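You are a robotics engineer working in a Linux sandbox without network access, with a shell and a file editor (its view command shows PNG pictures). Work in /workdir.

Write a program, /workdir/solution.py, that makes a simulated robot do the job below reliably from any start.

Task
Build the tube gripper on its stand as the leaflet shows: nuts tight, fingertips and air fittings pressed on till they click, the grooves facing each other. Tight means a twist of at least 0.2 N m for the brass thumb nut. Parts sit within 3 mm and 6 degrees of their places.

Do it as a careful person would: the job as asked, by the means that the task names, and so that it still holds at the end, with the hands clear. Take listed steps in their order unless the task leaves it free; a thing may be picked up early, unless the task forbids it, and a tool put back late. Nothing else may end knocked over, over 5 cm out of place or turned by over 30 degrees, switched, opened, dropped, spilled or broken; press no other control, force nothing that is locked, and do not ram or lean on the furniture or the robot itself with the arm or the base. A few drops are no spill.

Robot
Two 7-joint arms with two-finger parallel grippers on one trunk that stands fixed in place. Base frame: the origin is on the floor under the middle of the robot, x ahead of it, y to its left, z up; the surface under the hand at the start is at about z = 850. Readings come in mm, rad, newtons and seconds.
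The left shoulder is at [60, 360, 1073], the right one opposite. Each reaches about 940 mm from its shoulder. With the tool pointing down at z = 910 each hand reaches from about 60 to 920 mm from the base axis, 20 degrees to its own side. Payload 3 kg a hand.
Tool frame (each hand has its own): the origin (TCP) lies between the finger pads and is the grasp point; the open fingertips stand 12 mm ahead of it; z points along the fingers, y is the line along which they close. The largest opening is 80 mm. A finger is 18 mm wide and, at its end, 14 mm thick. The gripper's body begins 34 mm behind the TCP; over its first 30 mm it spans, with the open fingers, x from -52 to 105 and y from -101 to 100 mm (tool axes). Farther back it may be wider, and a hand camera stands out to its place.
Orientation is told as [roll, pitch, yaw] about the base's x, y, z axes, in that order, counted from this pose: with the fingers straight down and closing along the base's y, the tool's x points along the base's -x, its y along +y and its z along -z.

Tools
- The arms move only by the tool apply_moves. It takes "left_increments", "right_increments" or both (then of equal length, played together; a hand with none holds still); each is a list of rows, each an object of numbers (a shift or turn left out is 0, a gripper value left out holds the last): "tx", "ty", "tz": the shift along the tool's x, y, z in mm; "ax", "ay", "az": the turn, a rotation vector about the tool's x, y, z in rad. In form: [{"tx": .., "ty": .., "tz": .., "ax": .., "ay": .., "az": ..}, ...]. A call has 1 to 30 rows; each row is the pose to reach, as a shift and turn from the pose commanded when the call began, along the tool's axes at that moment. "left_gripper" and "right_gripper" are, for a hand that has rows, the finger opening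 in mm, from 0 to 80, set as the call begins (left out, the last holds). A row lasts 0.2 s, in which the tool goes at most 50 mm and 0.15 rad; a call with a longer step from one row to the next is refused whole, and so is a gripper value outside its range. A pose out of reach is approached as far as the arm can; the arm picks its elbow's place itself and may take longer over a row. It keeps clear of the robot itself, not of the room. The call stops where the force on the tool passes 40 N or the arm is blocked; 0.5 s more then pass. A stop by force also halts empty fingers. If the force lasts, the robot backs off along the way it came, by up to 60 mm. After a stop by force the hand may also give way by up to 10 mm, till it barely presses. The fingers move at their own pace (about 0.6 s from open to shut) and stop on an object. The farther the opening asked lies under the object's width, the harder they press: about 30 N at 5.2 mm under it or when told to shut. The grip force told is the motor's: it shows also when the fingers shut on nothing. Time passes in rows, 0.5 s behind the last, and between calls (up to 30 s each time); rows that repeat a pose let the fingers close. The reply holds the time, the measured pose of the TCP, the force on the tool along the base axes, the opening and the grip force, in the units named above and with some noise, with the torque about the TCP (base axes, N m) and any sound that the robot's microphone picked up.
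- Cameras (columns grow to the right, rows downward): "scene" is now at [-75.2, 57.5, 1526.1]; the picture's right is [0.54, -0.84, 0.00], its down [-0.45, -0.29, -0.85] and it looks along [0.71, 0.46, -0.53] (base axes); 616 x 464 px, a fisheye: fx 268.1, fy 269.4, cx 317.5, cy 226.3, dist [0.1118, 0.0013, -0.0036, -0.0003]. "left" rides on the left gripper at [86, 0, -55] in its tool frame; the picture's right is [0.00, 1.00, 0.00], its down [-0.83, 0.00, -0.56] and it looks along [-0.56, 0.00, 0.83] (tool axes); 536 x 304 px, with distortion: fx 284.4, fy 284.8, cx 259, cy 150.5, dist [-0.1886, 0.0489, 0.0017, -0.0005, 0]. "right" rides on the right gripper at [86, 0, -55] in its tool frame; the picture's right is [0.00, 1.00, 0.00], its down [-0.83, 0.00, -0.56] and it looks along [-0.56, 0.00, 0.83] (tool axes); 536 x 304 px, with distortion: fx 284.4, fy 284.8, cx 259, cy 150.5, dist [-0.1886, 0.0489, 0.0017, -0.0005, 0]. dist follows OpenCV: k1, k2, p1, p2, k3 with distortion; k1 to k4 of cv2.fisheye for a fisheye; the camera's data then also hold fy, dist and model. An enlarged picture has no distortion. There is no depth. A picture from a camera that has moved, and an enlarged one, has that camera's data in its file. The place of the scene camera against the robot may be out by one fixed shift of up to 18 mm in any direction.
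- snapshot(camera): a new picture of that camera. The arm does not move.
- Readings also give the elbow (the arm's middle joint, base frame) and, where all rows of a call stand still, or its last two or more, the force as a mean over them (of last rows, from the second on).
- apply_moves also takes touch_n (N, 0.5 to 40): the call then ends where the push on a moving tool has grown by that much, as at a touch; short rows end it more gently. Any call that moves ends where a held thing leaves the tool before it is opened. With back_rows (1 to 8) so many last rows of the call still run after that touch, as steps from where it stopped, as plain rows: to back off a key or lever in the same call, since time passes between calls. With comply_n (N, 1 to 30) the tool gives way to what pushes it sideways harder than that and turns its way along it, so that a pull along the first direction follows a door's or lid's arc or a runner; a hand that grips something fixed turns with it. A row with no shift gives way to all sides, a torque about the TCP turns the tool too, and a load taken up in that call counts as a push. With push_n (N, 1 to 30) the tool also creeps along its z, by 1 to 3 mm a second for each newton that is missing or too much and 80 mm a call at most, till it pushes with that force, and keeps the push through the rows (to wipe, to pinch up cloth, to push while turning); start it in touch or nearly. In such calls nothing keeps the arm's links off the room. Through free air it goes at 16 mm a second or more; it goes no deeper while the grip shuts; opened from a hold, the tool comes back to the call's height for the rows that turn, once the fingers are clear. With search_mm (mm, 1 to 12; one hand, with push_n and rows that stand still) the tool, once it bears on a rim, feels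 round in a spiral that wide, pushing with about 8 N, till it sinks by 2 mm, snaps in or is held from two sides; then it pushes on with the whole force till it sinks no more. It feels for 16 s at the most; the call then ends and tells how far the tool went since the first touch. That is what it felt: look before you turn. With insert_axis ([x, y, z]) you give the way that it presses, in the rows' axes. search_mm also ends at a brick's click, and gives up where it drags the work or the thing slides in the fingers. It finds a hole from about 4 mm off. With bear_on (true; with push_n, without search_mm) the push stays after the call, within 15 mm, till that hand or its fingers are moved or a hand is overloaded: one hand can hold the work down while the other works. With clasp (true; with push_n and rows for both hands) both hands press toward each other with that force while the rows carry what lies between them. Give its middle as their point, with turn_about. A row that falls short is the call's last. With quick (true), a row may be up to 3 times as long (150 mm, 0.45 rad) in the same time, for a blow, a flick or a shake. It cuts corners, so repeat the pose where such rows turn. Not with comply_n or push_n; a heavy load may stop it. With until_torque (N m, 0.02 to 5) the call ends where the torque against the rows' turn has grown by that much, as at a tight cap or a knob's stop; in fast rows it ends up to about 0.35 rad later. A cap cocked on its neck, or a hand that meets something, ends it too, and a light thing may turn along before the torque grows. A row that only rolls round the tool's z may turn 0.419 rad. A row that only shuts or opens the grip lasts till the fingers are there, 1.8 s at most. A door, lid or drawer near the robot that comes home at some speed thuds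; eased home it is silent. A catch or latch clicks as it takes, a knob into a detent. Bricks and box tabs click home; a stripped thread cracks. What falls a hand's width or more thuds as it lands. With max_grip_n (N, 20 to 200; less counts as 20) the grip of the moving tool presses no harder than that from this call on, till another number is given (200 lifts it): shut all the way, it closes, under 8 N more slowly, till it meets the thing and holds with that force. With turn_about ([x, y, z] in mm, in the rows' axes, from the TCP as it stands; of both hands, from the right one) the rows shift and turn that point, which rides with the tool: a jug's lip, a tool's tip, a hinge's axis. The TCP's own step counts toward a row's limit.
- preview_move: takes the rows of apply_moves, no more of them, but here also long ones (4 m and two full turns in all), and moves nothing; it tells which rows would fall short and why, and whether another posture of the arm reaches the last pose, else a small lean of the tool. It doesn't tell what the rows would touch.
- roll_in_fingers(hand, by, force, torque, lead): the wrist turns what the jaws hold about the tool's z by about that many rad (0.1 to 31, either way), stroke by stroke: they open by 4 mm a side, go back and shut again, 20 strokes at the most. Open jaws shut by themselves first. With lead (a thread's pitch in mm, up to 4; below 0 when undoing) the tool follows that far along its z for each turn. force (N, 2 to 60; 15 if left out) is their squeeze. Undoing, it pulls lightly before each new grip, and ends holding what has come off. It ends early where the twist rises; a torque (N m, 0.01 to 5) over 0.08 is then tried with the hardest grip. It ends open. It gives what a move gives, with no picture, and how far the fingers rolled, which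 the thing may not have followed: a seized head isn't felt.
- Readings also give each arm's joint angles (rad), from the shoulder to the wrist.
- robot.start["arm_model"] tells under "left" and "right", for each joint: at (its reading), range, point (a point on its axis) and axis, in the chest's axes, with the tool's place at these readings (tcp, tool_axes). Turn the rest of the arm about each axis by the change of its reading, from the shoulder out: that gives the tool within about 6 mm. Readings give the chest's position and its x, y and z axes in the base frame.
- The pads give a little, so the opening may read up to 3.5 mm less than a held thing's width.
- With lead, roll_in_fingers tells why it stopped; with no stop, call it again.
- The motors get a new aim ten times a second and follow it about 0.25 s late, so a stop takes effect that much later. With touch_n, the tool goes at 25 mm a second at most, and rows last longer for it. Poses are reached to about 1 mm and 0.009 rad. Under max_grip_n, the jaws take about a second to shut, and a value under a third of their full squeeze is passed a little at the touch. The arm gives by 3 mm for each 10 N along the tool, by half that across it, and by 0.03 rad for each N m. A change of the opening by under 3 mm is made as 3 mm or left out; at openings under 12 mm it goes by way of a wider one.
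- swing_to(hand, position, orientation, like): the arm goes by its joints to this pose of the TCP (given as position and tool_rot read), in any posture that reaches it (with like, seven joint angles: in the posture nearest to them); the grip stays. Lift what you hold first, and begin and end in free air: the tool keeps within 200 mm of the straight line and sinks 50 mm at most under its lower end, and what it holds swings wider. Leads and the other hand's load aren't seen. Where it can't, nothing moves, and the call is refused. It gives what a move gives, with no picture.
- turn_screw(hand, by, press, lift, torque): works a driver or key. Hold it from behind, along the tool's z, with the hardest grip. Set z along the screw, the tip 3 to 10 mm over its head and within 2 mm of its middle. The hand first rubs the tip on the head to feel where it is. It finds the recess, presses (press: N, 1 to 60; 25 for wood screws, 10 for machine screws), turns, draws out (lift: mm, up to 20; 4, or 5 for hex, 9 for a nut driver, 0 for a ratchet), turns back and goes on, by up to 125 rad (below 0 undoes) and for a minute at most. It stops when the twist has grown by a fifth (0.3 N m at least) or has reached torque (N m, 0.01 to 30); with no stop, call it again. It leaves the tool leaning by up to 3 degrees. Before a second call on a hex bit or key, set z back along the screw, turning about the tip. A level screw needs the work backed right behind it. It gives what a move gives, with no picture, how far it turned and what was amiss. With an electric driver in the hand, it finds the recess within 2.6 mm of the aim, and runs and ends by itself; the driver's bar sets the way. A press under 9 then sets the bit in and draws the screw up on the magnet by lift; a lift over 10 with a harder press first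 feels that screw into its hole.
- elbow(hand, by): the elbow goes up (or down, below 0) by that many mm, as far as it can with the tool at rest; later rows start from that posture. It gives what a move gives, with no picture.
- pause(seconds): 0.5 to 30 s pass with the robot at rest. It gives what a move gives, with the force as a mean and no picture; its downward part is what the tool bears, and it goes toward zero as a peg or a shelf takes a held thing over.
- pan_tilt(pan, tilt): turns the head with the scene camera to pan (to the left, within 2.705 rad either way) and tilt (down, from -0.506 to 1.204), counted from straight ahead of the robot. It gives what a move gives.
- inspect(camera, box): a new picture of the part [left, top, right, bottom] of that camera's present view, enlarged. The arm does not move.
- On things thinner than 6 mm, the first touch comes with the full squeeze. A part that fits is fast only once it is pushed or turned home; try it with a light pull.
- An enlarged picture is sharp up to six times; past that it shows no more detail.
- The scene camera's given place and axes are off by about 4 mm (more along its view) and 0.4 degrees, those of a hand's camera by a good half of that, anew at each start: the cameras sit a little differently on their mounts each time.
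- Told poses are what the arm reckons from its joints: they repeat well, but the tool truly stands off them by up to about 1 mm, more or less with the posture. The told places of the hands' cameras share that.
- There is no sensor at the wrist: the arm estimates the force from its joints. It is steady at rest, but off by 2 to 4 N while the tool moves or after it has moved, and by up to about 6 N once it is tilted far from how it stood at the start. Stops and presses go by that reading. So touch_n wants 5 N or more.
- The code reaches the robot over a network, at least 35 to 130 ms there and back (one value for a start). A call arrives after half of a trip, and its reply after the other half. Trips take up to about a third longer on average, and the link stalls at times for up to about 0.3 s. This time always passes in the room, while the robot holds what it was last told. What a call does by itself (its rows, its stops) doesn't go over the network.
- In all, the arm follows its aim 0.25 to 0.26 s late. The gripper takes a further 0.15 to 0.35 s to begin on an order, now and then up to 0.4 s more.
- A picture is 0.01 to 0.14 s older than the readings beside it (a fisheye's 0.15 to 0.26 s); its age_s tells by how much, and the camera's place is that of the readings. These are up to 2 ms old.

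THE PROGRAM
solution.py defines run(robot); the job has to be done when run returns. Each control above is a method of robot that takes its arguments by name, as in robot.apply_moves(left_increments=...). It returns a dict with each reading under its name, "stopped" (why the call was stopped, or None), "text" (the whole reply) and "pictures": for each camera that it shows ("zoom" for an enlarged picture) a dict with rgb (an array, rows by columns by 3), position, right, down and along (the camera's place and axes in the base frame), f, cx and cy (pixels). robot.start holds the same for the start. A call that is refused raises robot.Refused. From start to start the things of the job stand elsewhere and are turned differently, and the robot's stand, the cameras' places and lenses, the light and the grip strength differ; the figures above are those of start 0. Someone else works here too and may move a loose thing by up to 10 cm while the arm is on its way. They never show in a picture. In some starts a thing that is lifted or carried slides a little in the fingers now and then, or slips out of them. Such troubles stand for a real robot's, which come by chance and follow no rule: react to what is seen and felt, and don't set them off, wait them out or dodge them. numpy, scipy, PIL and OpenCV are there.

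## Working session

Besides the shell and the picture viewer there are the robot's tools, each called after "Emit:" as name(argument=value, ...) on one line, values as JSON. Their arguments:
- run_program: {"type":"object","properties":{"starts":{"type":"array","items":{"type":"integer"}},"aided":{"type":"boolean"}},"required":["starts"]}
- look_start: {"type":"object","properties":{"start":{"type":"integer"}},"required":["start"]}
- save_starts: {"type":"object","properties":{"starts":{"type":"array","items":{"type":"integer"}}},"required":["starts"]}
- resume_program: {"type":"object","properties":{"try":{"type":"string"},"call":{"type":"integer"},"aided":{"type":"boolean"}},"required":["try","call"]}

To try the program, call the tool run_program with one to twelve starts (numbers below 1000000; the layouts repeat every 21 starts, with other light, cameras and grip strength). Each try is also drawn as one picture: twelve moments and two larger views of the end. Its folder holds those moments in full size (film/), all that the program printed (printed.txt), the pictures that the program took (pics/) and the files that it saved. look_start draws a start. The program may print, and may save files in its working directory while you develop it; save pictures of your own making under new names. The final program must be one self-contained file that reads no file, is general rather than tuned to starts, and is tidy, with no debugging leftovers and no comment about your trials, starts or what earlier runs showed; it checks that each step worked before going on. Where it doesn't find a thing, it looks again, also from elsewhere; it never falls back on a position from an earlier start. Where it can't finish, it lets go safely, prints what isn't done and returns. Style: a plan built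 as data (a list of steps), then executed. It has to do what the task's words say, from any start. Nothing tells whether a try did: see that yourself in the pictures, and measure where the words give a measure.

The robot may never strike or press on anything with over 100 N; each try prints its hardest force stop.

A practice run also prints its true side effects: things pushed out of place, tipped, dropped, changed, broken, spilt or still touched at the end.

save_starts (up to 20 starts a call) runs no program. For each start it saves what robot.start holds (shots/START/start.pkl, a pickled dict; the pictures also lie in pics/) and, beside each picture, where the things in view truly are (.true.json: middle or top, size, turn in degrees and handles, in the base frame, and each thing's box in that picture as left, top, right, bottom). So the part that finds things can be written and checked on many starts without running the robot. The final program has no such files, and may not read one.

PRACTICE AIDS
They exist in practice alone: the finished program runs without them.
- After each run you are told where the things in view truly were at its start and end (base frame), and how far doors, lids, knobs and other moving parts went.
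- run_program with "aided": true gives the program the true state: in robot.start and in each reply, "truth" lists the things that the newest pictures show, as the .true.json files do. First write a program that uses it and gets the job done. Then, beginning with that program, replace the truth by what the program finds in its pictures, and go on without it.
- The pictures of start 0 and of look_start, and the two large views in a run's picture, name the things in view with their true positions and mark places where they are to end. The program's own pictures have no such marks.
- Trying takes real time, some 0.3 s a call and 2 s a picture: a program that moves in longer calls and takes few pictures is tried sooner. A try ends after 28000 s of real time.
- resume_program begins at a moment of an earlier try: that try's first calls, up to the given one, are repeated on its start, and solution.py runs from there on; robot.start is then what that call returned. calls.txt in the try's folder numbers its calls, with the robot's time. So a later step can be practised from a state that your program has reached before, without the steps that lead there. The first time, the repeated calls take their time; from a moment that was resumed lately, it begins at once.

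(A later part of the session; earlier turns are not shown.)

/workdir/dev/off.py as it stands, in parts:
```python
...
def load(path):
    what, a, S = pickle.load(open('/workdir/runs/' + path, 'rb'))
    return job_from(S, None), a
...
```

Emit:
run_program(starts=[83,104,149,151,152,154,156,158,160,163])

```text
start 83: the program ran to its end; ended at 1771 s after 1045 calls; force stops 0; side effects: none; picture: runs/047_start83/film.png
truly, at the start (base frame, mm): service stand middle [668.0, 110.0, 873.0], turned -90.0 degrees; gripper body middle [712.0, 301.0, 891.0], turned 75.0 degrees; gripper finger middle [529.0, 376.0, 884.0], turned 35.0 degrees; jaw sensor middle [603.0, -224.0, 857.0], turned -1.0 degrees; gripper finger middle [561.0, 72.0, 885.0], turned 52.0 degrees; jaw sensor middle [663.0, -225.0, 857.0], turned 178.0 degrees; grooved fingertip middle [705.0, -97.0, 869.0], turned -149.0 degrees; brass thumb nut middle [811.0, 206.0, 858.0], turned -79.0 degrees; air fitting middle [514.0, -35.0, 857.0], turned 118.0 degrees; grooved fingertip middle [760.0, -154.0, 869.0], turned -45.0 degrees; brass thumb nut middle [767.0, 58.0, 866.0], turned -35.0 degrees; air fitting middle [556.0, -27.0, 865.0], turned -18.0 degrees; gripper kit board middle [660.0, 110.0, 860.0], turned -90.0 degrees; gripper leaflet middle [950.0, 147.0, 983.0], turned -91.0 degrees; lab beaker middle [730.0, 590.0, 897.0], turned -70.0 degrees
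truly, at the end (base frame, mm): service stand middle [668.0, 110.0, 873.0], turned -90.0 degrees; gripper body middle [664.0, 109.0, 908.0], turned -90.0 degrees; gripper finger middle [680.0, 148.0, 949.0], turned 92.0 degrees; jaw sensor middle [638.0, 164.0, 900.0], turned 66.0 degrees; gripper finger middle [680.0, 70.0, 949.0], turned -90.0 degrees; jaw sensor middle [638.0, 55.0, 900.0], turned -13.0 degrees; grooved fingertip middle [680.0, 96.0, 975.0], turned -90.0 degrees; brass thumb nut middle [680.0, 167.0, 939.0], turned -139.0 degrees; air fitting middle [638.0, 91.0, 898.0], turned -154.0 degrees; grooved fingertip middle [681.0, 123.0, 975.0], turned 90.0 degrees; brass thumb nut middle [680.0, 51.0, 939.0], turned 62.0 degrees; air fitting middle [638.0, 127.0, 898.0], turned -172.0 degrees; cream tube rack middle [585.0, 640.0, 881.0], turned -90.0 degrees
The gripper is built.

start 104: the program ran to its end; ended at 1611 s after 1000 calls; force stops 0; side effects: none; picture: runs/047_start104/film.png
truly, at the start (base frame, mm): service stand middle [668.0, 110.0, 873.0], turned -90.0 degrees; gripper body middle [713.0, 301.0, 891.0], turned 75.0 degrees; gripper finger middle [529.0, 376.0, 884.0], turned 35.0 degrees; jaw sensor middle [603.0, -224.0, 857.0], turned -1.0 degrees; gripper finger middle [561.0, 72.0, 885.0], turned 52.0 degrees; jaw sensor middle [663.0, -225.0, 857.0], turned 178.0 degrees; grooved fingertip middle [705.0, -97.0, 869.0], turned -149.0 degrees; brass thumb nut middle [811.0, 206.0, 858.0], turned -80.0 degrees; air fitting middle [514.0, -35.0, 857.0], turned 118.0 degrees; grooved fingertip middle [760.0, -154.0, 869.0], turned -45.0 degrees; brass thumb nut middle [767.0, 58.0, 866.0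], turned -35.0 degrees; air fitting middle [556.0, -27.0, 865.0], turned -18.0 degrees; gripper kit board middle [660.0, 110.0, 860.0], turned -90.0 degrees; gripper leaflet middle [950.0, 147.0, 983.0], turned -91.0 degrees
truly, at the end (base frame, mm): service stand middle [668.0, 110.0, 873.0], turned -90.0 degrees; gripper body middle [664.0, 110.0, 908.0], turned -90.0 degrees; gripper finger middle [680.0, 149.0, 949.0], turned 90.0 degrees; jaw sensor middle [638.0, 164.0, 900.0], turned 68.0 degrees; gripper finger middle [679.0, 71.0, 949.0], turned -90.0 degrees; jaw sensor middle [638.0, 56.0, 900.0], turned -16.0 degrees; grooved fingertip middle [679.0, 97.0, 975.0], turned -90.0 degrees; brass thumb nut middle [680.0, 52.0, 939.0], turned -118.0 degrees; air fitting middle [638.0, 128.0, 898.0], turned 149.0 degrees; grooved fingertip middle [680.0, 123.0, 975.0], turned 89.0 degrees; brass thumb nut middle [680.0, 168.0, 939.0], turned 60.0 degrees; air fitting middle [638.0, 92.0, 898.0], turned -174.0 degrees; cream tube rack middle [585.0, 640.0, 881.0], turned -90.0 degrees
The gripper is built.

start 149: the program ran to its end; ended at 1620 s after 972 calls; force stops 0; side effects: none; picture: runs/047_start149/film.png
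truly, at the start (base frame, mm): service stand middle [676.0, 143.0, 873.0], turned -93.0 degrees; gripper body middle [747.0, 385.0, 891.0], turned 73.0 degrees; gripper finger middle [607.0, 344.0, 885.0], turned 59.0 degrees; jaw sensor middle [547.0, 27.0, 879.0], turned -43.0 degrees; gripper finger middle [593.0, 281.0, 885.0], turned -31.0 degrees; jaw sensor middle [621.0, -252.0, 871.0], turned 56.0 degrees; grooved fingertip middle [684.0, -13.0, 869.0], turned 35.0 degrees; brass thumb nut middle [769.0, -47.0, 866.0], turned 77.0 degrees; air fitting middle [558.0, 109.0, 865.0], turned 161.0 degrees; grooved fingertip middle [641.0, -105.0, 869.0], turned 54.0 degrees; brass thumb nut middle [787.0, 146.0, 866.0], turned 4.0 degrees; air fitting middle [577.0, -174.0, 857.0], turned -107.0 degrees; gripper kit board middle [668.0, 143.0, 860.0], turned -93.0 degrees; blank tube middle [571.0, 576.0, 905.0], turned -90.0 degrees; gripper leaflet middle [933.0, 161.0, 983.0], turned -89.0 degrees; lab beaker middle [730.0, 590.0, 897.0], turned -70.0 degrees
truly, at the end (base frame, mm): service stand middle [676.0, 143.0, 873.0], turned -93.0 degrees; gripper body middle [673.0, 143.0, 908.0], turned -93.0 degrees; gripper finger middle [687.0, 103.0, 949.0], turned -92.0 degrees; jaw sensor middle [649.0, 199.0, 900.0], turned -12.0 degrees; gripper finger middle [691.0, 181.0, 949.0], turned 87.0 degrees; grooved fingertip middle [688.0, 129.0, 975.0], turned -93.0 degrees; brass thumb nut middle [686.0, 84.0, 939.0], turned 62.0 degrees; air fitting middle [646.0, 126.0, 898.0], turned -165.0 degrees; grooved fingertip middle [690.0, 155.0, 975.0], turned 87.0 degrees; brass thumb nut middle [692.0, 200.0, 939.0], turned 96.0 degrees; air fitting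 middle [648.0, 162.0, 898.0], turned -101.0 degrees; blank tube middle [571.0, 576.0, 905.0], turned -90.0 degrees; sample tube middle [571.0, 628.0, 905.0], turned -90.0 degrees; glass test tube middle [597.0, 627.0, 905.0], turned -90.0 degrees; cream tube rack middle [585.0, 640.0, 881.0], turned -90.0 degrees
The gripper is built.

start 151: the program ran to its end; ended at 1906 s after 1097 calls; force stops 0; side effects: none; picture: runs/047_start151/film.png
truly, at the start (base frame, mm): service stand middle [604.0, 52.0, 873.0], turned -91.0 degrees; gripper body middle [648.0, 242.0, 891.0], turned 69.0 degrees; gripper finger middle [528.0, 440.0, 877.0], turned 4.0 degrees; jaw sensor middle [517.0, 87.0, 879.0], turned -5.0 degrees; gripper finger middle [476.0, -67.0, 885.0], turned -78.0 degrees; jaw sensor middle [488.0, -163.0, 879.0], turned -118.0 degrees; grooved fingertip middle [638.0, -228.0, 869.0], turned 60.0 degrees; brass thumb nut middle [686.0, -215.0, 866.0], turned 178.0 degrees; air fitting middle [499.0, 43.0, 865.0], turned 72.0 degrees; grooved fingertip middle [642.0, -109.0, 869.0], turned 82.0 degrees; brass thumb nut middle [769.0, -215.0, 858.0], turned -44.0 degrees; air fitting middle [523.0, -329.0, 857.0], turned 92.0 degrees; gripper kit board middle [596.0, 52.0, 860.0], turned -91.0 degrees; gripper leaflet middle [887.0, 111.0, 983.0], turned -87.0 degrees; blank tube middle [521.0, 526.0, 905.0], turned -90.0 degrees; lab beaker middle [680.0, 540.0, 897.0], turned -70.0 degrees
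truly, at the end (base frame, mm): service stand middle [605.0, 53.0, 873.0], turned -91.0 degrees; gripper body middle [600.0, 52.0, 908.0], turned -91.0 degrees; gripper finger middle [616.0, 13.0, 949.0], turned -90.0 degrees; jaw sensor middle [575.0, 106.0, 900.0], turned 94.0 degrees; gripper finger middle [617.0, 91.0, 949.0], turned 89.0 degrees; jaw sensor middle [574.0, -2.0, 900.0], turned 171.0 degrees; grooved fingertip middle [616.0, 39.0, 975.0], turned -91.0 degrees; brass thumb nut middle [617.0, 110.0, 939.0], turned 174.0 degrees; air fitting middle [574.0, 35.0, 898.0], turned 156.0 degrees; grooved fingertip middle [617.0, 66.0, 975.0], turned 89.0 degrees; brass thumb nut middle [616.0, -6.0, 939.0], turned -47.0 degrees; air fitting middle [574.0, 71.0, 898.0], turned 21.0 degrees; blank tube middle [521.0, 526.0, 905.0], turned -90.0 degrees; sample tube middle [521.0, 578.0, 905.0], turned -90.0 degrees; glass test tube middle [547.0, 577.0, 905.0], turned -90.0 degrees; cream tube rack middle [535.0, 590.0, 881.0], turned -90.0 degrees
The gripper is built.

start 152: the program ran to its end; ended at 1618 s after 976 calls; force stops 0; side effects: none; picture: runs/047_start152/film.png
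truly, at the start (base frame, mm): service stand middle [618.0, 60.0, 873.0], turned -90.0 degrees; gripper body middle [654.0, 308.0, 891.0], turned -61.0 degrees; gripper finger middle [513.0, 264.0, 885.0], turned 91.0 degrees; jaw sensor middle [500.0, -132.0, 879.0], turned -114.0 degrees; gripper finger middle [521.0, 162.0, 885.0], turned 118.0 degrees; jaw sensor middle [720.0, -232.0, 879.0], turned 144.0 degrees; grooved fingertip middle [727.0, 95.0, 869.0], turned -79.0 degrees; brass thumb nut middle [731.0, -13.0, 866.0], turned -135.0 degrees; air fitting middle [474.0, 32.0, 859.0], turned -162.0 degrees; grooved fingertip middle [668.0, -228.0, 869.0], turned -165.0 degrees; brass thumb nut middle [668.0, -133.0, 866.0], turned -153.0 degrees; air fitting middle [588.0, 180.0, 865.0], turned 36.0 degrees; gripper kit board middle [610.0, 60.0, 860.0], turned -90.0 degrees; blank tube middle [521.0, 526.0, 905.0], turned -90.0 degrees; lab beaker middle [680.0, 540.0, 897.0], turned -70.0 degrees; gripper leaflet middle [892.0, 126.0, 983.0], turned -95.0 degrees
truly, at the end (base frame, mm): service stand middle [618.0, 60.0, 873.0], turned -90.0 degrees; gripper body middle [615.0, 60.0, 908.0], turned -90.0 degrees; gripper finger middle [631.0, 22.0, 949.0], turned -89.0 degrees; jaw sensor middle [589.0, 114.0, 900.0], turned -53.0 degrees; gripper finger middle [631.0, 99.0, 949.0], turned 91.0 degrees; jaw sensor middle [588.0, 7.0, 900.0], turned 137.0 degrees; grooved fingertip middle [631.0, 47.0, 975.0], turned -90.0 degrees; brass thumb nut middle [631.0, 118.0, 939.0], turned -149.0 degrees; air fitting middle [589.0, 78.0, 898.0], turned -161.0 degrees; grooved fingertip middle [631.0, 74.0, 975.0], turned 90.0 degrees; brass thumb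 nut middle [631.0, 2.0, 939.0], turned -160.0 degrees; air fitting middle [589.0, 42.0, 898.0], turned 35.0 degrees; blank tube middle [521.0, 526.0, 905.0], turned -90.0 degrees; cream tube rack middle [535.0, 590.0, 881.0], turned -90.0 degrees; lab beaker middle [680.0, 540.0, 897.0], turned -70.0 degrees
The gripper is built.

start 154: the program ran to its end; ended at 1631 s after 755 calls; force stops 0; side effects: flask was pushed out of place; picture: runs/047_start154/film.png
truly, at the start (base frame, mm): service stand middle [718.0, 60.0, 873.0], turned -90.0 degrees; gripper body middle [793.0, 365.0, 891.0], turned -79.0 degrees; gripper finger middle [552.0, 175.0, 859.0], turned 86.0 degrees; jaw sensor middle [689.0, -184.0, 879.0], turned -14.0 degrees; gripper finger middle [582.0, 334.0, 886.0], turned 29.0 degrees; jaw sensor middle [643.0, -313.0, 871.0], turned -155.0 degrees; grooved fingertip middle [823.0, -177.0, 869.0], turned 25.0 degrees; brass thumb nut middle [817.0, 90.0, 866.0], turned 1.0 degrees; air fitting middle [632.0, 147.0, 865.0], turned -20.0 degrees; grooved fingertip middle [799.0, -93.0, 869.0], turned 85.0 degrees; brass thumb nut middle [832.0, -25.0, 866.0], turned -50.0 degrees; air fitting middle [705.0, -236.0, 865.0], turned 45.0 degrees; gripper kit board middle [710.0, 60.0, 860.0], turned -90.0 degrees; gripper leaflet middle [975.0, 108.0, 983.0], turned -93.0 degrees
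truly, at the end (base frame, mm): service stand middle [718.0, 60.0, 873.0], turned -90.0 degrees; gripper body middle [714.0, 60.0, 908.0], turned -90.0 degrees; gripper finger middle [730.0, 20.0, 949.0], turned -90.0 degrees; jaw sensor middle [689.0, -184.0, 879.0], turned -13.0 degrees; gripper finger middle [582.0, 334.0, 886.0], turned 29.0 degrees; jaw sensor middle [643.0, -313.0, 871.0], turned -155.0 degrees; grooved fingertip middle [823.0, -177.0, 869.0], turned 26.0 degrees; brass thumb nut middle [817.0, 90.0, 866.0], turned 1.0 degrees; air fitting middle [632.0, 147.0, 865.0], turned -20.0 degrees; grooved fingertip middle [799.0, -94.0, 869.0], turned 85.0 degrees; brass thumb nut middle [832.0, -25.0, 866.0], turned -50.0 degrees; air fitting middle [705.0, -236.0, 865.0], turned 45.0 degrees; blank tube middle [621.0, 526.0, 905.0], turned -90.0 degrees; cream tube rack middle [635.0, 590.0, 881.0], turned -90.0 degrees
Stopped: found no finger that a hand could take
Not done: left finger, right thumb nut, left thumb nut, right fingertip, left fingertip, right air fitting, left air fitting, right jaw sensor, left jaw sensor

start 156: the program ran to its end; ended at 1736 s after 1062 calls; force stops 0; side effects: none; picture: runs/047_start156/film.png
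truly, at the start (base frame, mm): service stand middle [663.0, 188.0, 873.0], turned -88.0 degrees; gripper body middle [692.0, 486.0, 891.0], turned -10.0 degrees; gripper finger middle [568.0, 551.0, 877.0], turned 145.0 degrees; jaw sensor middle [637.0, -36.0, 879.0], turned -111.0 degrees; gripper finger middle [539.0, 468.0, 885.0], turned 141.0 degrees; jaw sensor middle [614.0, -104.0, 879.0], turned -145.0 degrees; grooved fingertip middle [811.0, 45.0, 860.0], turned -28.0 degrees; brass thumb nut middle [780.0, -50.0, 866.0], turned -52.0 degrees; air fitting middle [527.0, -113.0, 857.0], turned 158.0 degrees; grooved fingertip middle [811.0, 94.0, 859.0], turned -178.0 degrees; brass thumb nut middle [654.0, 40.0, 866.0], turned 72.0 degrees; air fitting middle [554.0, 251.0, 865.0], turned -33.0 degrees; gripper kit board middle [655.0, 188.0, 860.0], turned -88.0 degrees
truly, at the end (base frame, mm): service stand middle [663.0, 188.0, 873.0], turned -88.0 degrees; gripper body middle [659.0, 187.0, 908.0], turned -87.0 degrees; gripper finger middle [673.0, 227.0, 949.0], turned 93.0 degrees; jaw sensor middle [636.0, 132.0, 900.0], turned -115.0 degrees; gripper finger middle [677.0, 149.0, 949.0], turned -87.0 degrees; jaw sensor middle [630.0, 240.0, 900.0], turned -127.0 degrees; grooved fingertip middle [676.0, 175.0, 975.0], turned -87.0 degrees; brass thumb nut middle [672.0, 246.0, 939.0], turned -51.0 degrees; air fitting middle [634.0, 168.0, 898.0], turned -2.0 degrees; grooved fingertip middle [674.0, 201.0, 975.0], turned 93.0 degrees; brass thumb nut middle [678.0, 130.0, 939.0], turned 64.0 degrees; air fitting middle [632.0, 204.0, 898.0], turned 134.0 degrees
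The gripper is built.

start 158: the program ran to its end; ended at 1761 s after 1049 calls; force stops 0; side effects: none; picture: runs/047_start158/film.png
truly, at the start (base frame, mm): service stand middle [668.0, 60.0, 873.0], turned -90.0 degrees; gripper body middle [686.0, 398.0, 889.0], turned -169.0 degrees; gripper finger middle [568.0, 57.0, 885.0], turned 3.0 degrees; jaw sensor middle [724.0, -290.0, 871.0], turned -44.0 degrees; gripper finger middle [564.0, 272.0, 885.0], turned -126.0 degrees; jaw sensor middle [553.0, 114.0, 879.0], turned -116.0 degrees; grooved fingertip middle [803.0, 81.0, 860.0], turned 76.0 degrees; brass thumb nut middle [732.0, -220.0, 866.0], turned -56.0 degrees; air fitting middle [514.0, -56.0, 857.0], turned 28.0 degrees; grooved fingertip middle [778.0, -61.0, 869.0], turned -63.0 degrees; brass thumb nut middle [823.0, -163.0, 858.0], turned -13.0 degrees; air fitting middle [627.0, -301.0, 857.0], turned 116.0 degrees; gripper kit board middle [660.0, 60.0, 860.0], turned -90.0 degrees; blank tube middle [571.0, 526.0, 905.0], turned -90.0 degrees; sample tube middle [571.0, 578.0, 905.0], turned -90.0 degrees; glass test tube middle [597.0, 577.0, 905.0], turned -90.0 degrees
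truly, at the end (base frame, mm): service stand middle [668.0, 60.0, 873.0], turned -90.0 degrees; gripper body middle [664.0, 61.0, 908.0], turned -90.0 degrees; gripper finger middle [680.0, 100.0, 949.0], turned 91.0 degrees; jaw sensor middle [638.0, 115.0, 900.0], turned 16.0 degrees; gripper finger middle [680.0, 22.0, 949.0], turned -91.0 degrees; jaw sensor middle [638.0, 6.0, 900.0], turned 179.0 degrees; grooved fingertip middle [681.0, 74.0, 975.0], turned 90.0 degrees; brass thumb nut middle [680.0, 3.0, 939.0], turned -59.0 degrees; air fitting middle [638.0, 43.0, 898.0], turned -175.0 degrees; grooved fingertip middle [681.0, 47.0, 975.0], turned -90.0 degrees; brass thumb nut middle [680.0, 119.0, 939.0], turned -8.0 degrees; air fitting middle [638.0, 79.0, 898.0], turned 108.0 degrees; blank tube middle [571.0, 526.0, 905.0], turned -90.0 degrees; sample tube middle [571.0, 578.0, 905.0], turned -90.0 degrees; glass test tube middle [597.0, 577.0, 905.0], turned -90.0 degrees; cream tube rack middle [585.0, 590.0, 881.0], turned -90.0 degrees
The gripper is built.

start 160: the program ran to its end; ended at 2022 s after 1214 calls; force stops 0; side effects: none; picture: runs/047_start160/film.png
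truly, at the start (base frame, mm): service stand middle [674.0, 75.0, 873.0], turned -91.0 degrees; gripper body middle [748.0, 347.0, 891.0], turned 118.0 degrees; gripper finger middle [551.0, 220.0, 885.0], turned 147.0 degrees; jaw sensor middle [637.0, -199.0, 879.0], turned 139.0 degrees; gripper finger middle [629.0, 272.0, 885.0], turned 166.0 degrees; jaw sensor middle [516.0, -121.0, 871.0], turned -123.0 degrees; grooved fingertip middle [716.0, -142.0, 869.0], turned -32.0 degrees; brass thumb nut middle [789.0, 12.0, 866.0], turned -80.0 degrees; air fitting middle [513.0, 7.0, 857.0], turned 16.0 degrees; grooved fingertip middle [815.0, -78.0, 860.0], turned 62.0 degrees; brass thumb nut middle [807.0, 63.0, 863.0], turned 86.0 degrees; air fitting middle [549.0, -270.0, 857.0], turned -148.0 degrees; gripper kit board middle [666.0, 75.0, 860.0], turned -91.0 degrees; blank tube middle [571.0, 526.0, 905.0], turned -90.0 degrees
truly, at the end (base frame, mm): service stand middle [675.0, 75.0, 873.0], turned -91.0 degrees; gripper body middle [671.0, 76.0, 908.0], turned -91.0 degrees; gripper finger middle [687.0, 114.0, 949.0], turned 90.0 degrees; jaw sensor middle [646.0, 130.0, 900.0], turned 123.0 degrees; gripper finger middle [686.0, 36.0, 949.0], turned -91.0 degrees; jaw sensor middle [644.0, 22.0, 900.0], turned 111.0 degrees; grooved fingertip middle [687.0, 88.0, 975.0], turned 89.0 degrees; brass thumb nut middle [686.0, 17.0, 939.0], turned 56.0 degrees; air fitting middle [645.0, 58.0, 898.0], turned 165.0 degrees; grooved fingertip middle [687.0, 62.0, 975.0], turned -92.0 degrees; brass thumb nut middle [688.0, 133.0, 939.0], turned -23.0 degrees; air fitting middle [645.0, 94.0, 898.0], turned -132.0 degrees; blank tube middle [571.0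, 526.0, 905.0], turned -90.0 degrees; sample tube middle [571.0, 578.0, 905.0], turned -90.0 degrees; glass test tube middle [597.0, 577.0, 905.0], turned -90.0 degrees; cream tube rack middle [585.0, 590.0, 881.0], turned -90.0 degrees
The gripper is built.

start 163: the program ran to its end; ended at 1658 s after 1021 calls; force stops 0; side effects: none; picture: runs/047_start163/film.png
truly, at the start (base frame, mm): service stand middle [677.0, 97.0, 873.0], turned -89.0 degrees; gripper body middle [712.0, 421.0, 890.0], turned -177.0 degrees; gripper finger middle [586.0, 392.0, 885.0], turned -8.0 degrees; jaw sensor middle [568.0, 178.0, 879.0], turned 38.0 degrees; gripper finger middle [549.0, 322.0, 885.0], turned -162.0 degrees; jaw sensor middle [515.0, -62.0, 871.0], turned -38.0 degrees; grooved fingertip middle [754.0, -106.0, 869.0], turned 96.0 degrees; brass thumb nut middle [668.0, -60.0, 866.0], turned -72.0 degrees; air fitting middle [571.0, 64.0, 865.0], turned 46.0 degrees; grooved fingertip middle [787.0, 136.0, 869.0], turned 30.0 degrees; brass thumb nut middle [813.0, -101.0, 858.0], turned 48.0 degrees; air fitting middle [550.0, 13.0, 865.0], turned 18.0 degrees; blank tube middle [571.0, 576.0, 905.0], turned -90.0 degrees; gripper kit board middle [669.0, 96.0, 860.0], turned -89.0 degrees; lab beaker middle [730.0, 590.0, 897.0], turned -70.0 degrees; glass test tube middle [597.0, 627.0, 905.0], turned -90.0 degrees
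truly, at the end (base frame, mm): service stand middle [677.0, 97.0, 873.0], turned -89.0 degrees; gripper body middle [674.0, 96.0, 908.0], turned -88.0 degrees; gripper finger middle [690.0, 57.0, 949.0], turned -89.0 degrees; jaw sensor middle [647.0, 149.0, 900.0], turned 63.0 degrees; gripper finger middle [689.0, 135.0, 949.0], turned 92.0 degrees; jaw sensor middle [649.0, 41.0, 900.0], turned -79.0 degrees; grooved fingertip middle [690.0, 83.0, 975.0], turned -88.0 degrees; brass thumb nut middle [688.0, 154.0, 939.0], turned -88.0 degrees; air fitting middle [648.0, 77.0, 898.0], turned -170.0 degrees; grooved fingertip middle [690.0, 110.0, 975.0], turned 92.0 degrees; brass thumb nut middle [691.0, 38.0, 939.0], turned 2.0 degrees; air fitting middle [647.0, 113.0, 898.0], turned -167.0 degrees; blank tube middle [571.0, 576.0, 905.0], turned -90.0 degrees; sample tube middle [571.0, 628.0, 905.0], turned -90.0 degrees; glass test tube middle [597.0, 627.0, 905.0], turned -90.0 degrees; cream tube rack middle [585.0, 640.0, 881.0], turned -90.0 degrees
The gripper is built.
```

```bash
cd /workdir; cat dev/seen.py dev/sheet.py; ls runs/047_start154/pics | wc -l; ls runs/047_start154/pics | head -5; awk '{print $4}' runs/047_start154/calls.txt | sort | uniq -c; ls -d runs/*start{7,28,49,70,91,112,133}
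```

```text
import sys, glob, json, cv2, numpy as np
run=sys.argv[1]; P=np.array(eval(sys.argv[2]),float); R=float(sys.argv[3]) if len(sys.argv)>3 else 45; lo=int(sys.argv[4]) if len(sys.argv)>4 else 0
tiles=[]
for j in sorted(glob.glob('/workdir/runs/%s/pics/*_zoom.json'%run), key=lambda s:int(s.split('/')[-1].split('_')[0])):
    n=int(j.split('/')[-1].split('_')[0]); c=json.load(open(j))
    if n<lo: continue
    d=P-c['position']; z=d@c['along']
    if z<50: continue
    f=c.get('f',c.get('fx')); u,v=f*(d@c['right'])/z+c['cx'],f*(d@c['down'])/z+c['cy']
    im=cv2.imread(j[:-5]+'.png'); h,w=im.shape[:2]
    if 0<u<w and 0<v<h:
        s=100/(f*R/z); t=cv2.warpAffine(im,np.array([[s,0,100-s*u],[0,s,100-s*v]]),(200,200),flags=cv2.INTER_CUBIC)
        cv2.putText(t,'%d %.1f'%(n,f/z),(2,14),0,.5,(0,255,255),1); tiles.append(t)
print(len(tiles)); tiles=tiles[:48]
while len(tiles)%8: tiles.append(np.zeros_like(tiles[0]))
cv2.imwrite('/tmp/m.png',np.vstack([np.hstack(tiles[i:i+8]) for i in range(0,len(tiles),8)]))
import sys, glob, json, cv2, numpy as np
run=sys.argv[1]; lo,hi=int(sys.argv[2]),int(sys.argv[3]); every=int(sys.argv[4]) if len(sys.argv)>4 else 1
tiles=[]
for j in sorted(glob.glob('/workdir/runs/%s/pics/*_zoom.json'%run), key=lambda s:int(s.split('/')[-1].split('_')[0])):
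    n=int(j.split('/')[-1].split('_')[0]); c=json.load(open(j))
    if not lo<=n<=hi: continue
    im=cv2.imread(j[:-5]+'.png'); t=cv2.resize(im,(400,227)); p=np.array(c['position']); a=np.array(c['along']); m=p+a*(858-p[2])/a[2]
    cv2.putText(t,'%d (%.0f,%.0f)'%(n,m[0],m[1]),(2,14),0,.5,(0,255,255),1); tiles.append(t)
tiles=tiles[::every][:24]; print(len(tiles))
while len(tiles)%4: tiles.append(np.zeros_like(tiles[0]))
cv2.imwrite('/tmp/m.png',np.vstack([np.hstack(tiles[i:i+4]) for i in range(0,len(tiles),4)]))
622
000_left.json
000_left.png
000_right.json
000_right.png
000_scene.json
    430 apply_moves
    308 inspect
      1 pan_tilt
      8 pause
      8 swing_to
runs/007_start7
runs/023_start7
runs/027_start28
runs/029_start49
runs/030_start49
runs/032_start70
runs/037_start91
runs/038_start112
runs/040_start133
```

View /workdir/runs/047_start154/film.png

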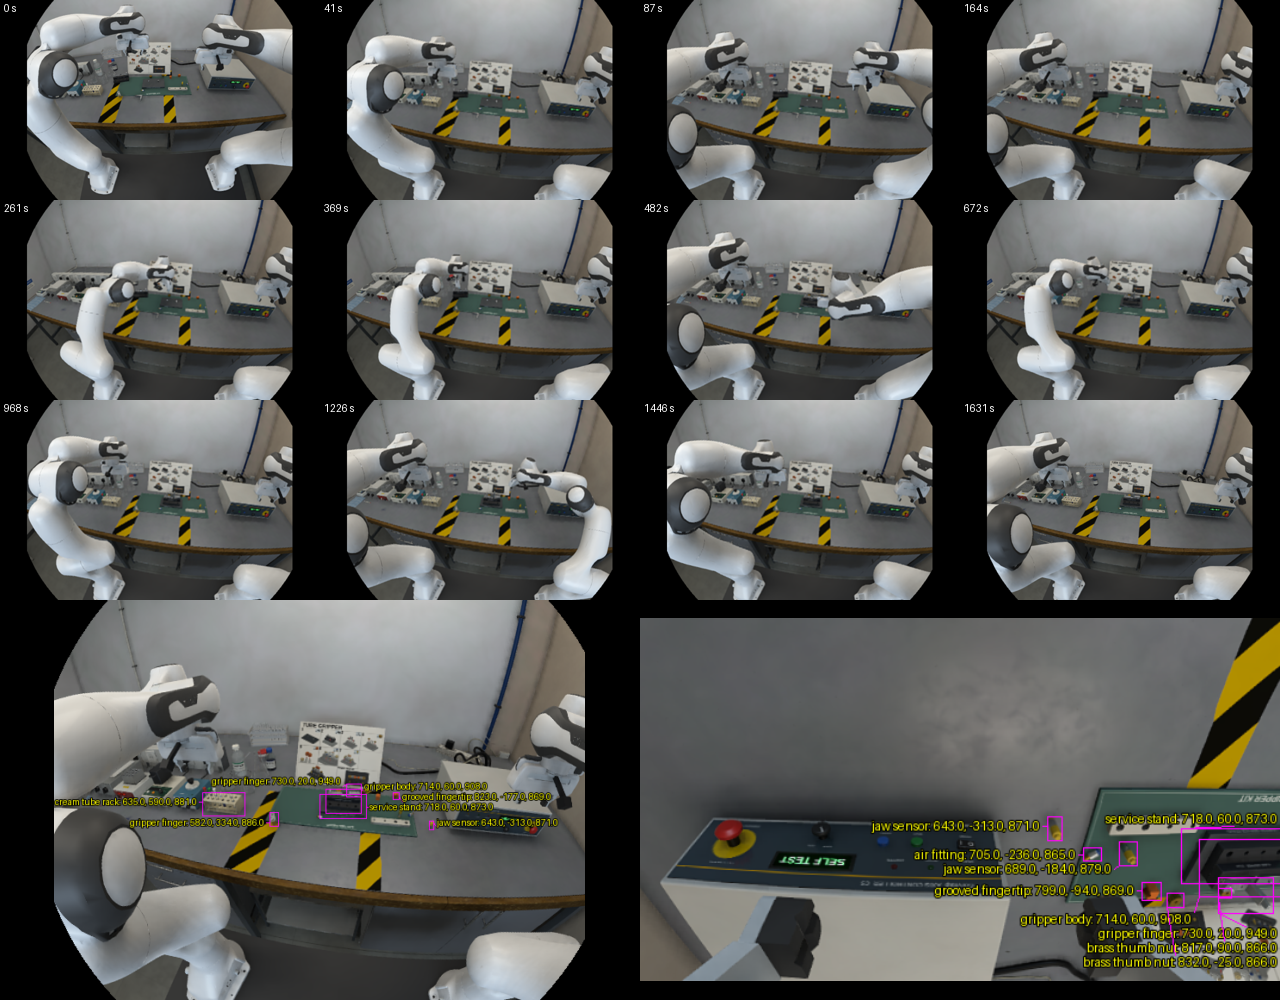

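```bash
cd /workdir; python - <<'E'
import glob,json,numpy as np
T={int(l.split()[0]):float(l.split()[1]) for l in open('runs/047_start154/calls.txt')}
last=None
for j in sorted(glob.glob('runs/047_start154/pics/*_zoom.json'), key=lambda s:int(s.split('/')[-1].split('_')[0])):
    n=int(j.split('/')[-1].split('_')[0]); c=json.load(open(j)); p=np.array(c['position']); a=np.array(c['along']); m=p+a*(865-p[2])/a[2]
    if n>85 and (last is None or np.linalg.norm(m-last)>40): print(n,T.get(n),'cam',p.round(),'at',m[:2].round())
    last=m
E
python dev/seen.py 047_start154 "(582,334,886)" 60; grep -h "finger" runs/040_start133/log.txt | cut -c1-170 | head -30
```

```text
87 95.5 cam [ 530.  -46. 1227.] at [727. -44.]
91 98.0 cam [ 487. -255. 1208.] at [ 671. -256.]
94 104.7 cam [ 488. -196. 1206.] at [ 671. -197.]
97 115.3 cam [ 530. -256. 1229.] at [ 725. -257.]
102 117.7 cam [ 438. -140. 1204.] at [ 489. -141.]
104 119.0 cam [ 437.  -79. 1203.] at [488. -80.]
106 124.7 cam [ 486. -140. 1211.] at [ 538. -141.]
114 173.3 cam [ 558.   60. 1154.] at [715.  59.]
134 230.8 cam [ 755. -228. 1009.] at [896. -84.]
139 233.2 cam [ 763. -219. 1025.] at [919. -60.]
141 238.9 cam [ 725.   -5. 1010.] at [ 898. -105.]
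147 253.3 cam [ 665.  -53. 1137.] at [893. -52.]
149 254.6 cam [ 692.  -97. 1159.] at [938. -97.]
157 263.5 cam [ 447.  202. 1060.] at [548. 175.]
170 290.7 cam [ 406.  260. 1159.] at [558. 218.]
172 294.4 cam [ 426.  209. 1177.] at [587. 164.]
176 295.7 cam [ 756.  198. 1012.] at [818.  92.]
189 318.9 cam [ 594.   77. 1129.] at [807. 135.]
191 320.6 cam [ 632.   41. 1151.] at [862. 105.]
199 331.8 cam [ 758. -164.  972.] at [832. -35.]
204 337.7 cam [ 764. -154.  987.] at [849.  -7.]
213 355.9 cam [ 646. -149. 1127.] at [801.   7.]
215 357.1 cam [ 697. -161. 1150.] at [865.   9.]
218 362.7 cam [ 667.  -92. 1023.] at [799. -92.]
231 386.3 cam [ 630.  -92. 1169.] at [791. -48.]
233 388.6 cam [ 672. -129. 1185.] at [843. -82.]
240 418.2 cam [ 675.  298. 1141.] at [804. 373.]
247 426.7 cam [ 830.  501. 1142.] at [791. 356.]
259 461.7 cam [659. 147. 989.] at [658.  64.]
261 475.9 cam [728. 145. 988.] at [728.  61.]
273 499.6 cam [660. 146. 990.] at [660.  61.]
275 501.8 cam [728. 147. 990.] at [728.  62.]
285 522.7 cam [ 447.  203. 1055.] at [547. 176.]
300 543.7 cam [439. 159. 902.] at [501. 155.]
309 552.3 cam [ 502.   17. 1007.] at [539. -20.]
320 599.7 cam [ 392.   55. 1079.] at [491.  -4.]
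340 631.2 cam [ 486.   81. 1070.] at [582.  25.]
354 672.8 cam [ 410.   28. 1169.] at [571.  71.]
356 674.0 cam [ 453.   -7. 1187.] at [624.  39.]
360 705.0 cam [ 503.  121. 1075.] at [502.   9.]
379 762.8 cam [ 759.  128. 1038.] at [760.   9.]
392 792.0 cam [752. 387. 995.] at [911. 295.]
397 796.9 cam [ 762.  381. 1012.] at [942. 277.]
407 819.6 cam [ 724.  -81. 1051.] at [ 857. -159.]
418 865.4 cam [679.  42. 993.] at [851.  -4.]
423 874.2 cam [ 690.   40. 1010.] at [885. -12.]
432 916.2 cam [ 699.   14. 1018.] at [912.  14.]
437 918.5 cam [ 710.   14. 1034.] at [945.  14.]
439 924.2 cam [ 792.  173. 1019.] at [897. -12.]
448 944.8 cam [ 641.  109. 1067.] at [911.  36.]
450 946.2 cam [ 650.   60. 1097.] at [960. -24.]
456 954.3 cam [ 728.  231. 1221.] at [728.  40.]
458 959.1 cam [ 683.  230. 1221.] at [683.  39.]
460 959.3 cam [ 729.  200. 1238.] at [729.  -1.]
467 967.6 cam [ 673. -197. 1046.] at [ 819. -158.]
478 976.8 cam [ 522. -195. 1067.] at [ 632. -194.]
491 991.4 cam [ 365.  652. 1206.] at [790. 653.]
493 992.7 cam [ 366.  712. 1206.] at [790. 714.]
495 998.2 cam [ 395.  651. 1244.] at [866. 653.]
497 999.5 cam [ 361.  303. 1206.] at [788. 302.]
499 1000.9 cam [ 361.  362. 1207.] at [788. 362.]
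501 1005.2 cam [ 392.  302. 1244.] at [865. 302.]
504 1006.8 cam [ 512.  241. 1204.] at [697. 239.]
507 1008.2 cam [ 511.  302. 1204.] at [696. 299.]
510 1014.4 cam [ 555.  241. 1227.] at [752. 240.]
514 1016.0 cam [ 514.  451. 1206.] at [699. 450.]
517 1017.4 cam [ 513.  511. 1206.] at [699. 511.]
520 1024.2 cam [ 556.  452. 1228.] at [753. 452.]
524 1027.0 cam [ 463.  336. 1205.] at [513. 336.]
526 1047.7 cam [ 462.  397. 1203.] at [513. 396.]
528 1053.5 cam [ 511.  336. 1212.] at [562. 336.]
535 1064.4 cam [ 358. -388. 1204.] at [ 785. -389.]
537 1065.6 cam [ 358. -328. 1203.] at [ 784. -329.]
539 1070.2 cam [ 387. -388. 1241.] at [ 861. -390.]
541 1102.9 cam [ 361.  -38. 1207.] at [786. -40.]
543 1106.4 cam [ 361.   22. 1207.] at [785.  20.]
545 1113.2 cam [ 392.  -38. 1244.] at [862. -39.]
548 1116.4 cam [ 511.   20. 1204.] at [693.  21.]
551 1117.7 cam [ 511.   80. 1203.] at [693.  80.]
554 1122.6 cam [ 554.   21. 1226.] at [749.  22.]
557 1153.2 cam [ 508. -190. 1206.] at [ 695. -189.]
560 1154.4 cam [ 508. -129. 1206.] at [ 695. -128.]
563 1155.6 cam [ 550. -190. 1229.] at [ 749. -188.]
568 1193.6 cam [ 461.  -74. 1205.] at [510. -74.]
570 1194.7 cam [ 460.  -14. 1204.] at [509. -14.]
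572 1196.0 cam [ 509.  -74. 1211.] at [558. -74.]
579 1236.3 cam [ 597.   42. 1090.] at [778.  -7.]
586 1244.6 cam [ 774.  145. 1091.] at [725. -40.]
596 1262.6 cam [ 771. -316. 1074.] at [1025. -462.]
601 1269.7 cam [ 781. -323. 1090.] at [1055. -480.]
603 1271.0 cam [ 769. -590. 1075.] at [1026. -443.]
606 1275.6 cam [ 600.  -86. 1086.] at [ 683. -170.]
614 1284.7 cam [ 677. -270. 1084.] at [ 677. -152.]
616 1284.9 cam [ 705.  -24. 1015.] at [904. -78.]
621 1287.7 cam [ 715.  -27. 1031.] at [937. -88.]
623 1293.4 cam [ 753. -201. 1014.] at [899. -54.]
633 1306.6 cam [ 742.  370. 1058.] at [856. 485.]
640 1312.0 cam [ 741.  575. 1059.] at [857. 461.]
643 1318.7 cam [ 365.  512. 1205.] at [789. 510.]
645 1320.0 cam [ 364.  572. 1206.] at [787. 570.]
647 1321.3 cam [ 395.  511. 1243.] at [864. 509.]
649 1326.0 cam [ 363.  161. 1206.] at [790. 162.]
651 1326.2 cam [ 362.  222. 1205.] at [787. 223.]
653 1327.5 cam [ 393.  162. 1244.] at [866. 163.]
656 1328.9 cam [ 511.  101. 1204.] at [694. 100.]
659 1335.3 cam [ 511.  161. 1204.] at [694. 159.]
662 1336.7 cam [ 554.  102. 1227.] at [749. 100.]
665 1338.1 cam [ 512.  310. 1205.] at [696. 309.]
668 1345.0 cam [ 512.  371. 1206.] at [696. 370.]
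671 1346.4 cam [ 555.  311. 1228.] at [751. 309.]
676 1381.2 cam [ 462.  195. 1204.] at [512. 196.]
678 1384.9 cam [ 462.  255. 1204.] at [512. 256.]
680 1385.1 cam [ 510.  196. 1211.] at [561. 197.]
687 1401.4 cam [ 356. -529. 1203.] at [ 783. -529.]
689 1403.2 cam [ 357. -467. 1204.] at [ 784. -467.]
691 1404.4 cam [ 386. -529. 1240.] at [ 859. -529.]
694 1405.7 cam [ 360. -179. 1205.] at [ 782. -181.]
696 1409.9 cam [ 360. -119. 1205.] at [ 781. -121.]
698 1445.7 cam [ 390. -179. 1241.] at [ 856. -180.]
701 1455.6 cam [ 508. -119. 1204.] at [ 692. -117.]
704 1456.9 cam [ 509.  -60. 1205.] at [693. -57.]
707 1459.2 cam [ 551. -119. 1226.] at [ 747. -116.]
710 1467.7 cam [ 508. -329. 1206.] at [ 693. -330.]
713 1502.9 cam [ 508. -269. 1206.] at [ 694. -270.]
716 1504.1 cam [ 550. -330. 1229.] at [ 748. -329.]
720 1509.3 cam [ 458. -214. 1203.] at [ 509. -215.]
722 1540.5 cam [ 459. -154. 1204.] at [ 509. -153.]
724 1547.6 cam [ 506. -214. 1211.] at [ 557. -215.]
731 1556.2 cam [ 695.   13. 1010.] at [892.  65.]
736 1594.9 cam [ 707.   17. 1027.] at [925.  75.]
738 1601.5 cam [ 779.  219. 1013.] at [882.  42.]
746 1615.3 cam [ 778.  144. 1019.] at [927.  -5.]
756 None cam [ 652.  -93. 1048.] at [805. -94.]
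767 None cam [ 687. -216. 1054.] at [ 842. -174.]
774 None cam [ 736.  -20. 1016.] at [ 841. -203.]
781 None cam [ 691.  465. 1057.] at [830. 545.]
788 None cam [ 834.  601. 1100.] at [816. 534.]
799 None cam [ 795.  377. 1009.] at [969. 475.]
804 None cam [ 805.  382. 1026.] at [1000.  492.]
806 None cam [ 777.  516. 1012.] at [971. 463.]
65
 106   123s likely finger [(0.88, [552.0, 173.0]), (0.67, [554.0, 174.0]), (0.64, [553.0, 177.0]), (0.41, [914.0, -108.0])]
 106   123s likely fingertip [(0.81, [827.0, -180.0]), (0.76, [797.0, -92.0])]
 106   123s ===== finger into the open
 122   178s examine right finger share 0.42 score 7 col 1.00 at [891.6 -83.2 855.1] up [ 0.16 -0.98 -0.08] low 840.9 UNSURE
 129   187s likely finger [(0.88, [552.0, 173.0]), (0.67, [554.0, 174.0]), (0.64, [553.0, 177.0]), (0.34, [687.0, -204.0])]
 142   236s examine left finger share 0.80 score 139 col 1.00 at [552.9 173.9 858.4] up [ 0.   -1.   -0.01] low 849.5
 188   314s ===== fingertip into the open
 198   326s examine right fingertip share 0.90 score 74 col 0.73 at [798.7 -93.  869.7] up [ 0. -0.  1.] low 858.7
 255   431s ===== right finger
 255   431s likely finger [(0.68, [552.0, 174.0]), (0.46, [585.0, 332.0]), (0.46, [603.0, -191.0]), (0.26, [882.0, -17.0])]
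 264   460s examine left finger share 0.80 score 140 col 1.00 at [552.8 173.9 858.3] up [ 0.   -1.   -0.01] low 849.3
 271   484s pregrasp finger share 0.82 score 123 col 1.00 at [553.  174.1 858.9] up [-0.   -1.   -0.01] low 850.0 d [ 0.26  0.21 -1.06] [-0.3 -0.1  0.1] deg
 280   499s in hand finger share 0.82 score 84 col 1.00 at [483.7  -0.5 894.8] up [ 0.01 -0.16  0.99] low 866.6 d [-0.28  0.16  0.64] [-0.9 -0.4  0.3] deg
 297   528s examine left finger share 0.79 score 128 col 1.00 at [481.9   4.4 876.8] up [0. 0. 1.] low 849.7
 300   535s pregrasp finger share 0.80 score 75 col 1.00 at [482.1   4.8 878. ] up [0. 0. 1.] low 850.9 d [ 0.15  0.38 -0.07] [0.1 0.2 0.2] deg
 310   550s in hand finger share 0.75 score 52 col 1.00 at [731.5  20.4 978.7] up [ 0.01 -0.01  1.  ] low 951.4 d [-0.36 -0.88 -0.46] [-0.8  0.1  0.2] deg
 318   562s seat finger share 0.77 score 73 col 1.00 at [730.7  21.1 948.6] up [ 0. -0.  1.] low 921.5 d [-0.04  0.07  0.06] [-0.1  0.   0.6] deg
 318   562s ===== left finger
 318   562s likely finger [(0.46, [603.0, -191.0]), (0.43, [619.0, 354.0]), (0.26, [882.0, -17.0]), (0.25, [918.0, 300.0])]
 331   602s examine right finger share 0.43 score 10 col 1.00 at [ 613.4 -217.2  859.4] up [ 0.01 -1.    0.  ] low 850.3 UNSURE
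 331   602s likely finger [(0.43, [619.0, 354.0]), (0.33, [643.0, -313.0]), (0.26, [882.0, -17.0]), (0.25, [698.0, -212.0])]
 346   651s examine left finger share 0.60 score 60 col 1.00 at [590.5 338.1 887.8] up [ 0.02 -0.18  0.98] low 859.3
 349   660s pregrasp finger share 0.55 score 47 col 1.00 at [588.7 337.2 887.9] up [ 0.02 -0.19  0.98] low 859.3 d [-1.82 -0.85  0.38] [-0.4 -0.4  1. ] deg UNSURE
 359   675s in hand finger share 0.47 score 17 col 1.00 at [731.   98.7 976.2] up [0.   0.02 1.  ] low 949.0 d [ 0.09 -0.22 -3.06] [0.1 1.  0.2] deg UNSURE
 367   701s seat finger share 0.24 score -40 col 1.00 at [730.6  98.6 947.3] up [0.   0.02 1.  ] low 920.0 d [-0.21  0.03 -1.01] [ 0.3  0.9 -2.3] deg UNSURE
 370   706s seat finger share 0.25 score -52 col 1.00 at [731.8  99.  950.4] up [0.01 0.02 1.  ] low 922.8 d [-0.05  0.18  1.33] [0.8 1.2 1.9] deg UNSURE
 372   712s seat finger share 0.19 score -53 col 1.00 at [731.1  98.7 943.7] up [ 0.02 -0.01  1.  ] low 916.1 d [ 0.09  0.04 -5.13] [ 1.2 -0.4 -0.2] deg UNSURE
 381   725s examine left finger share 0.86 score 158 col 1.00 at [734.2  90.  958.4] up [0.46 0.   0.89] low 921.9
 384   739s pregrasp finger share 0.90 score 130 col 1.00 at [734.4  90.1 958.5] up [ 0.46 -0.    0.89] low 922.0 d [0.2  0.09 0.1 ] [-0.2 -0.1  0. ] deg
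 393   754s in hand finger share 0.87 score 102 col 1.00 at [484.2  -0.9 897.5] up [0.17 0.   0.99] low 866.3 d [ 0.17 -0.55 -0.03] [-0.1 -0.3 -0. ] deg
```

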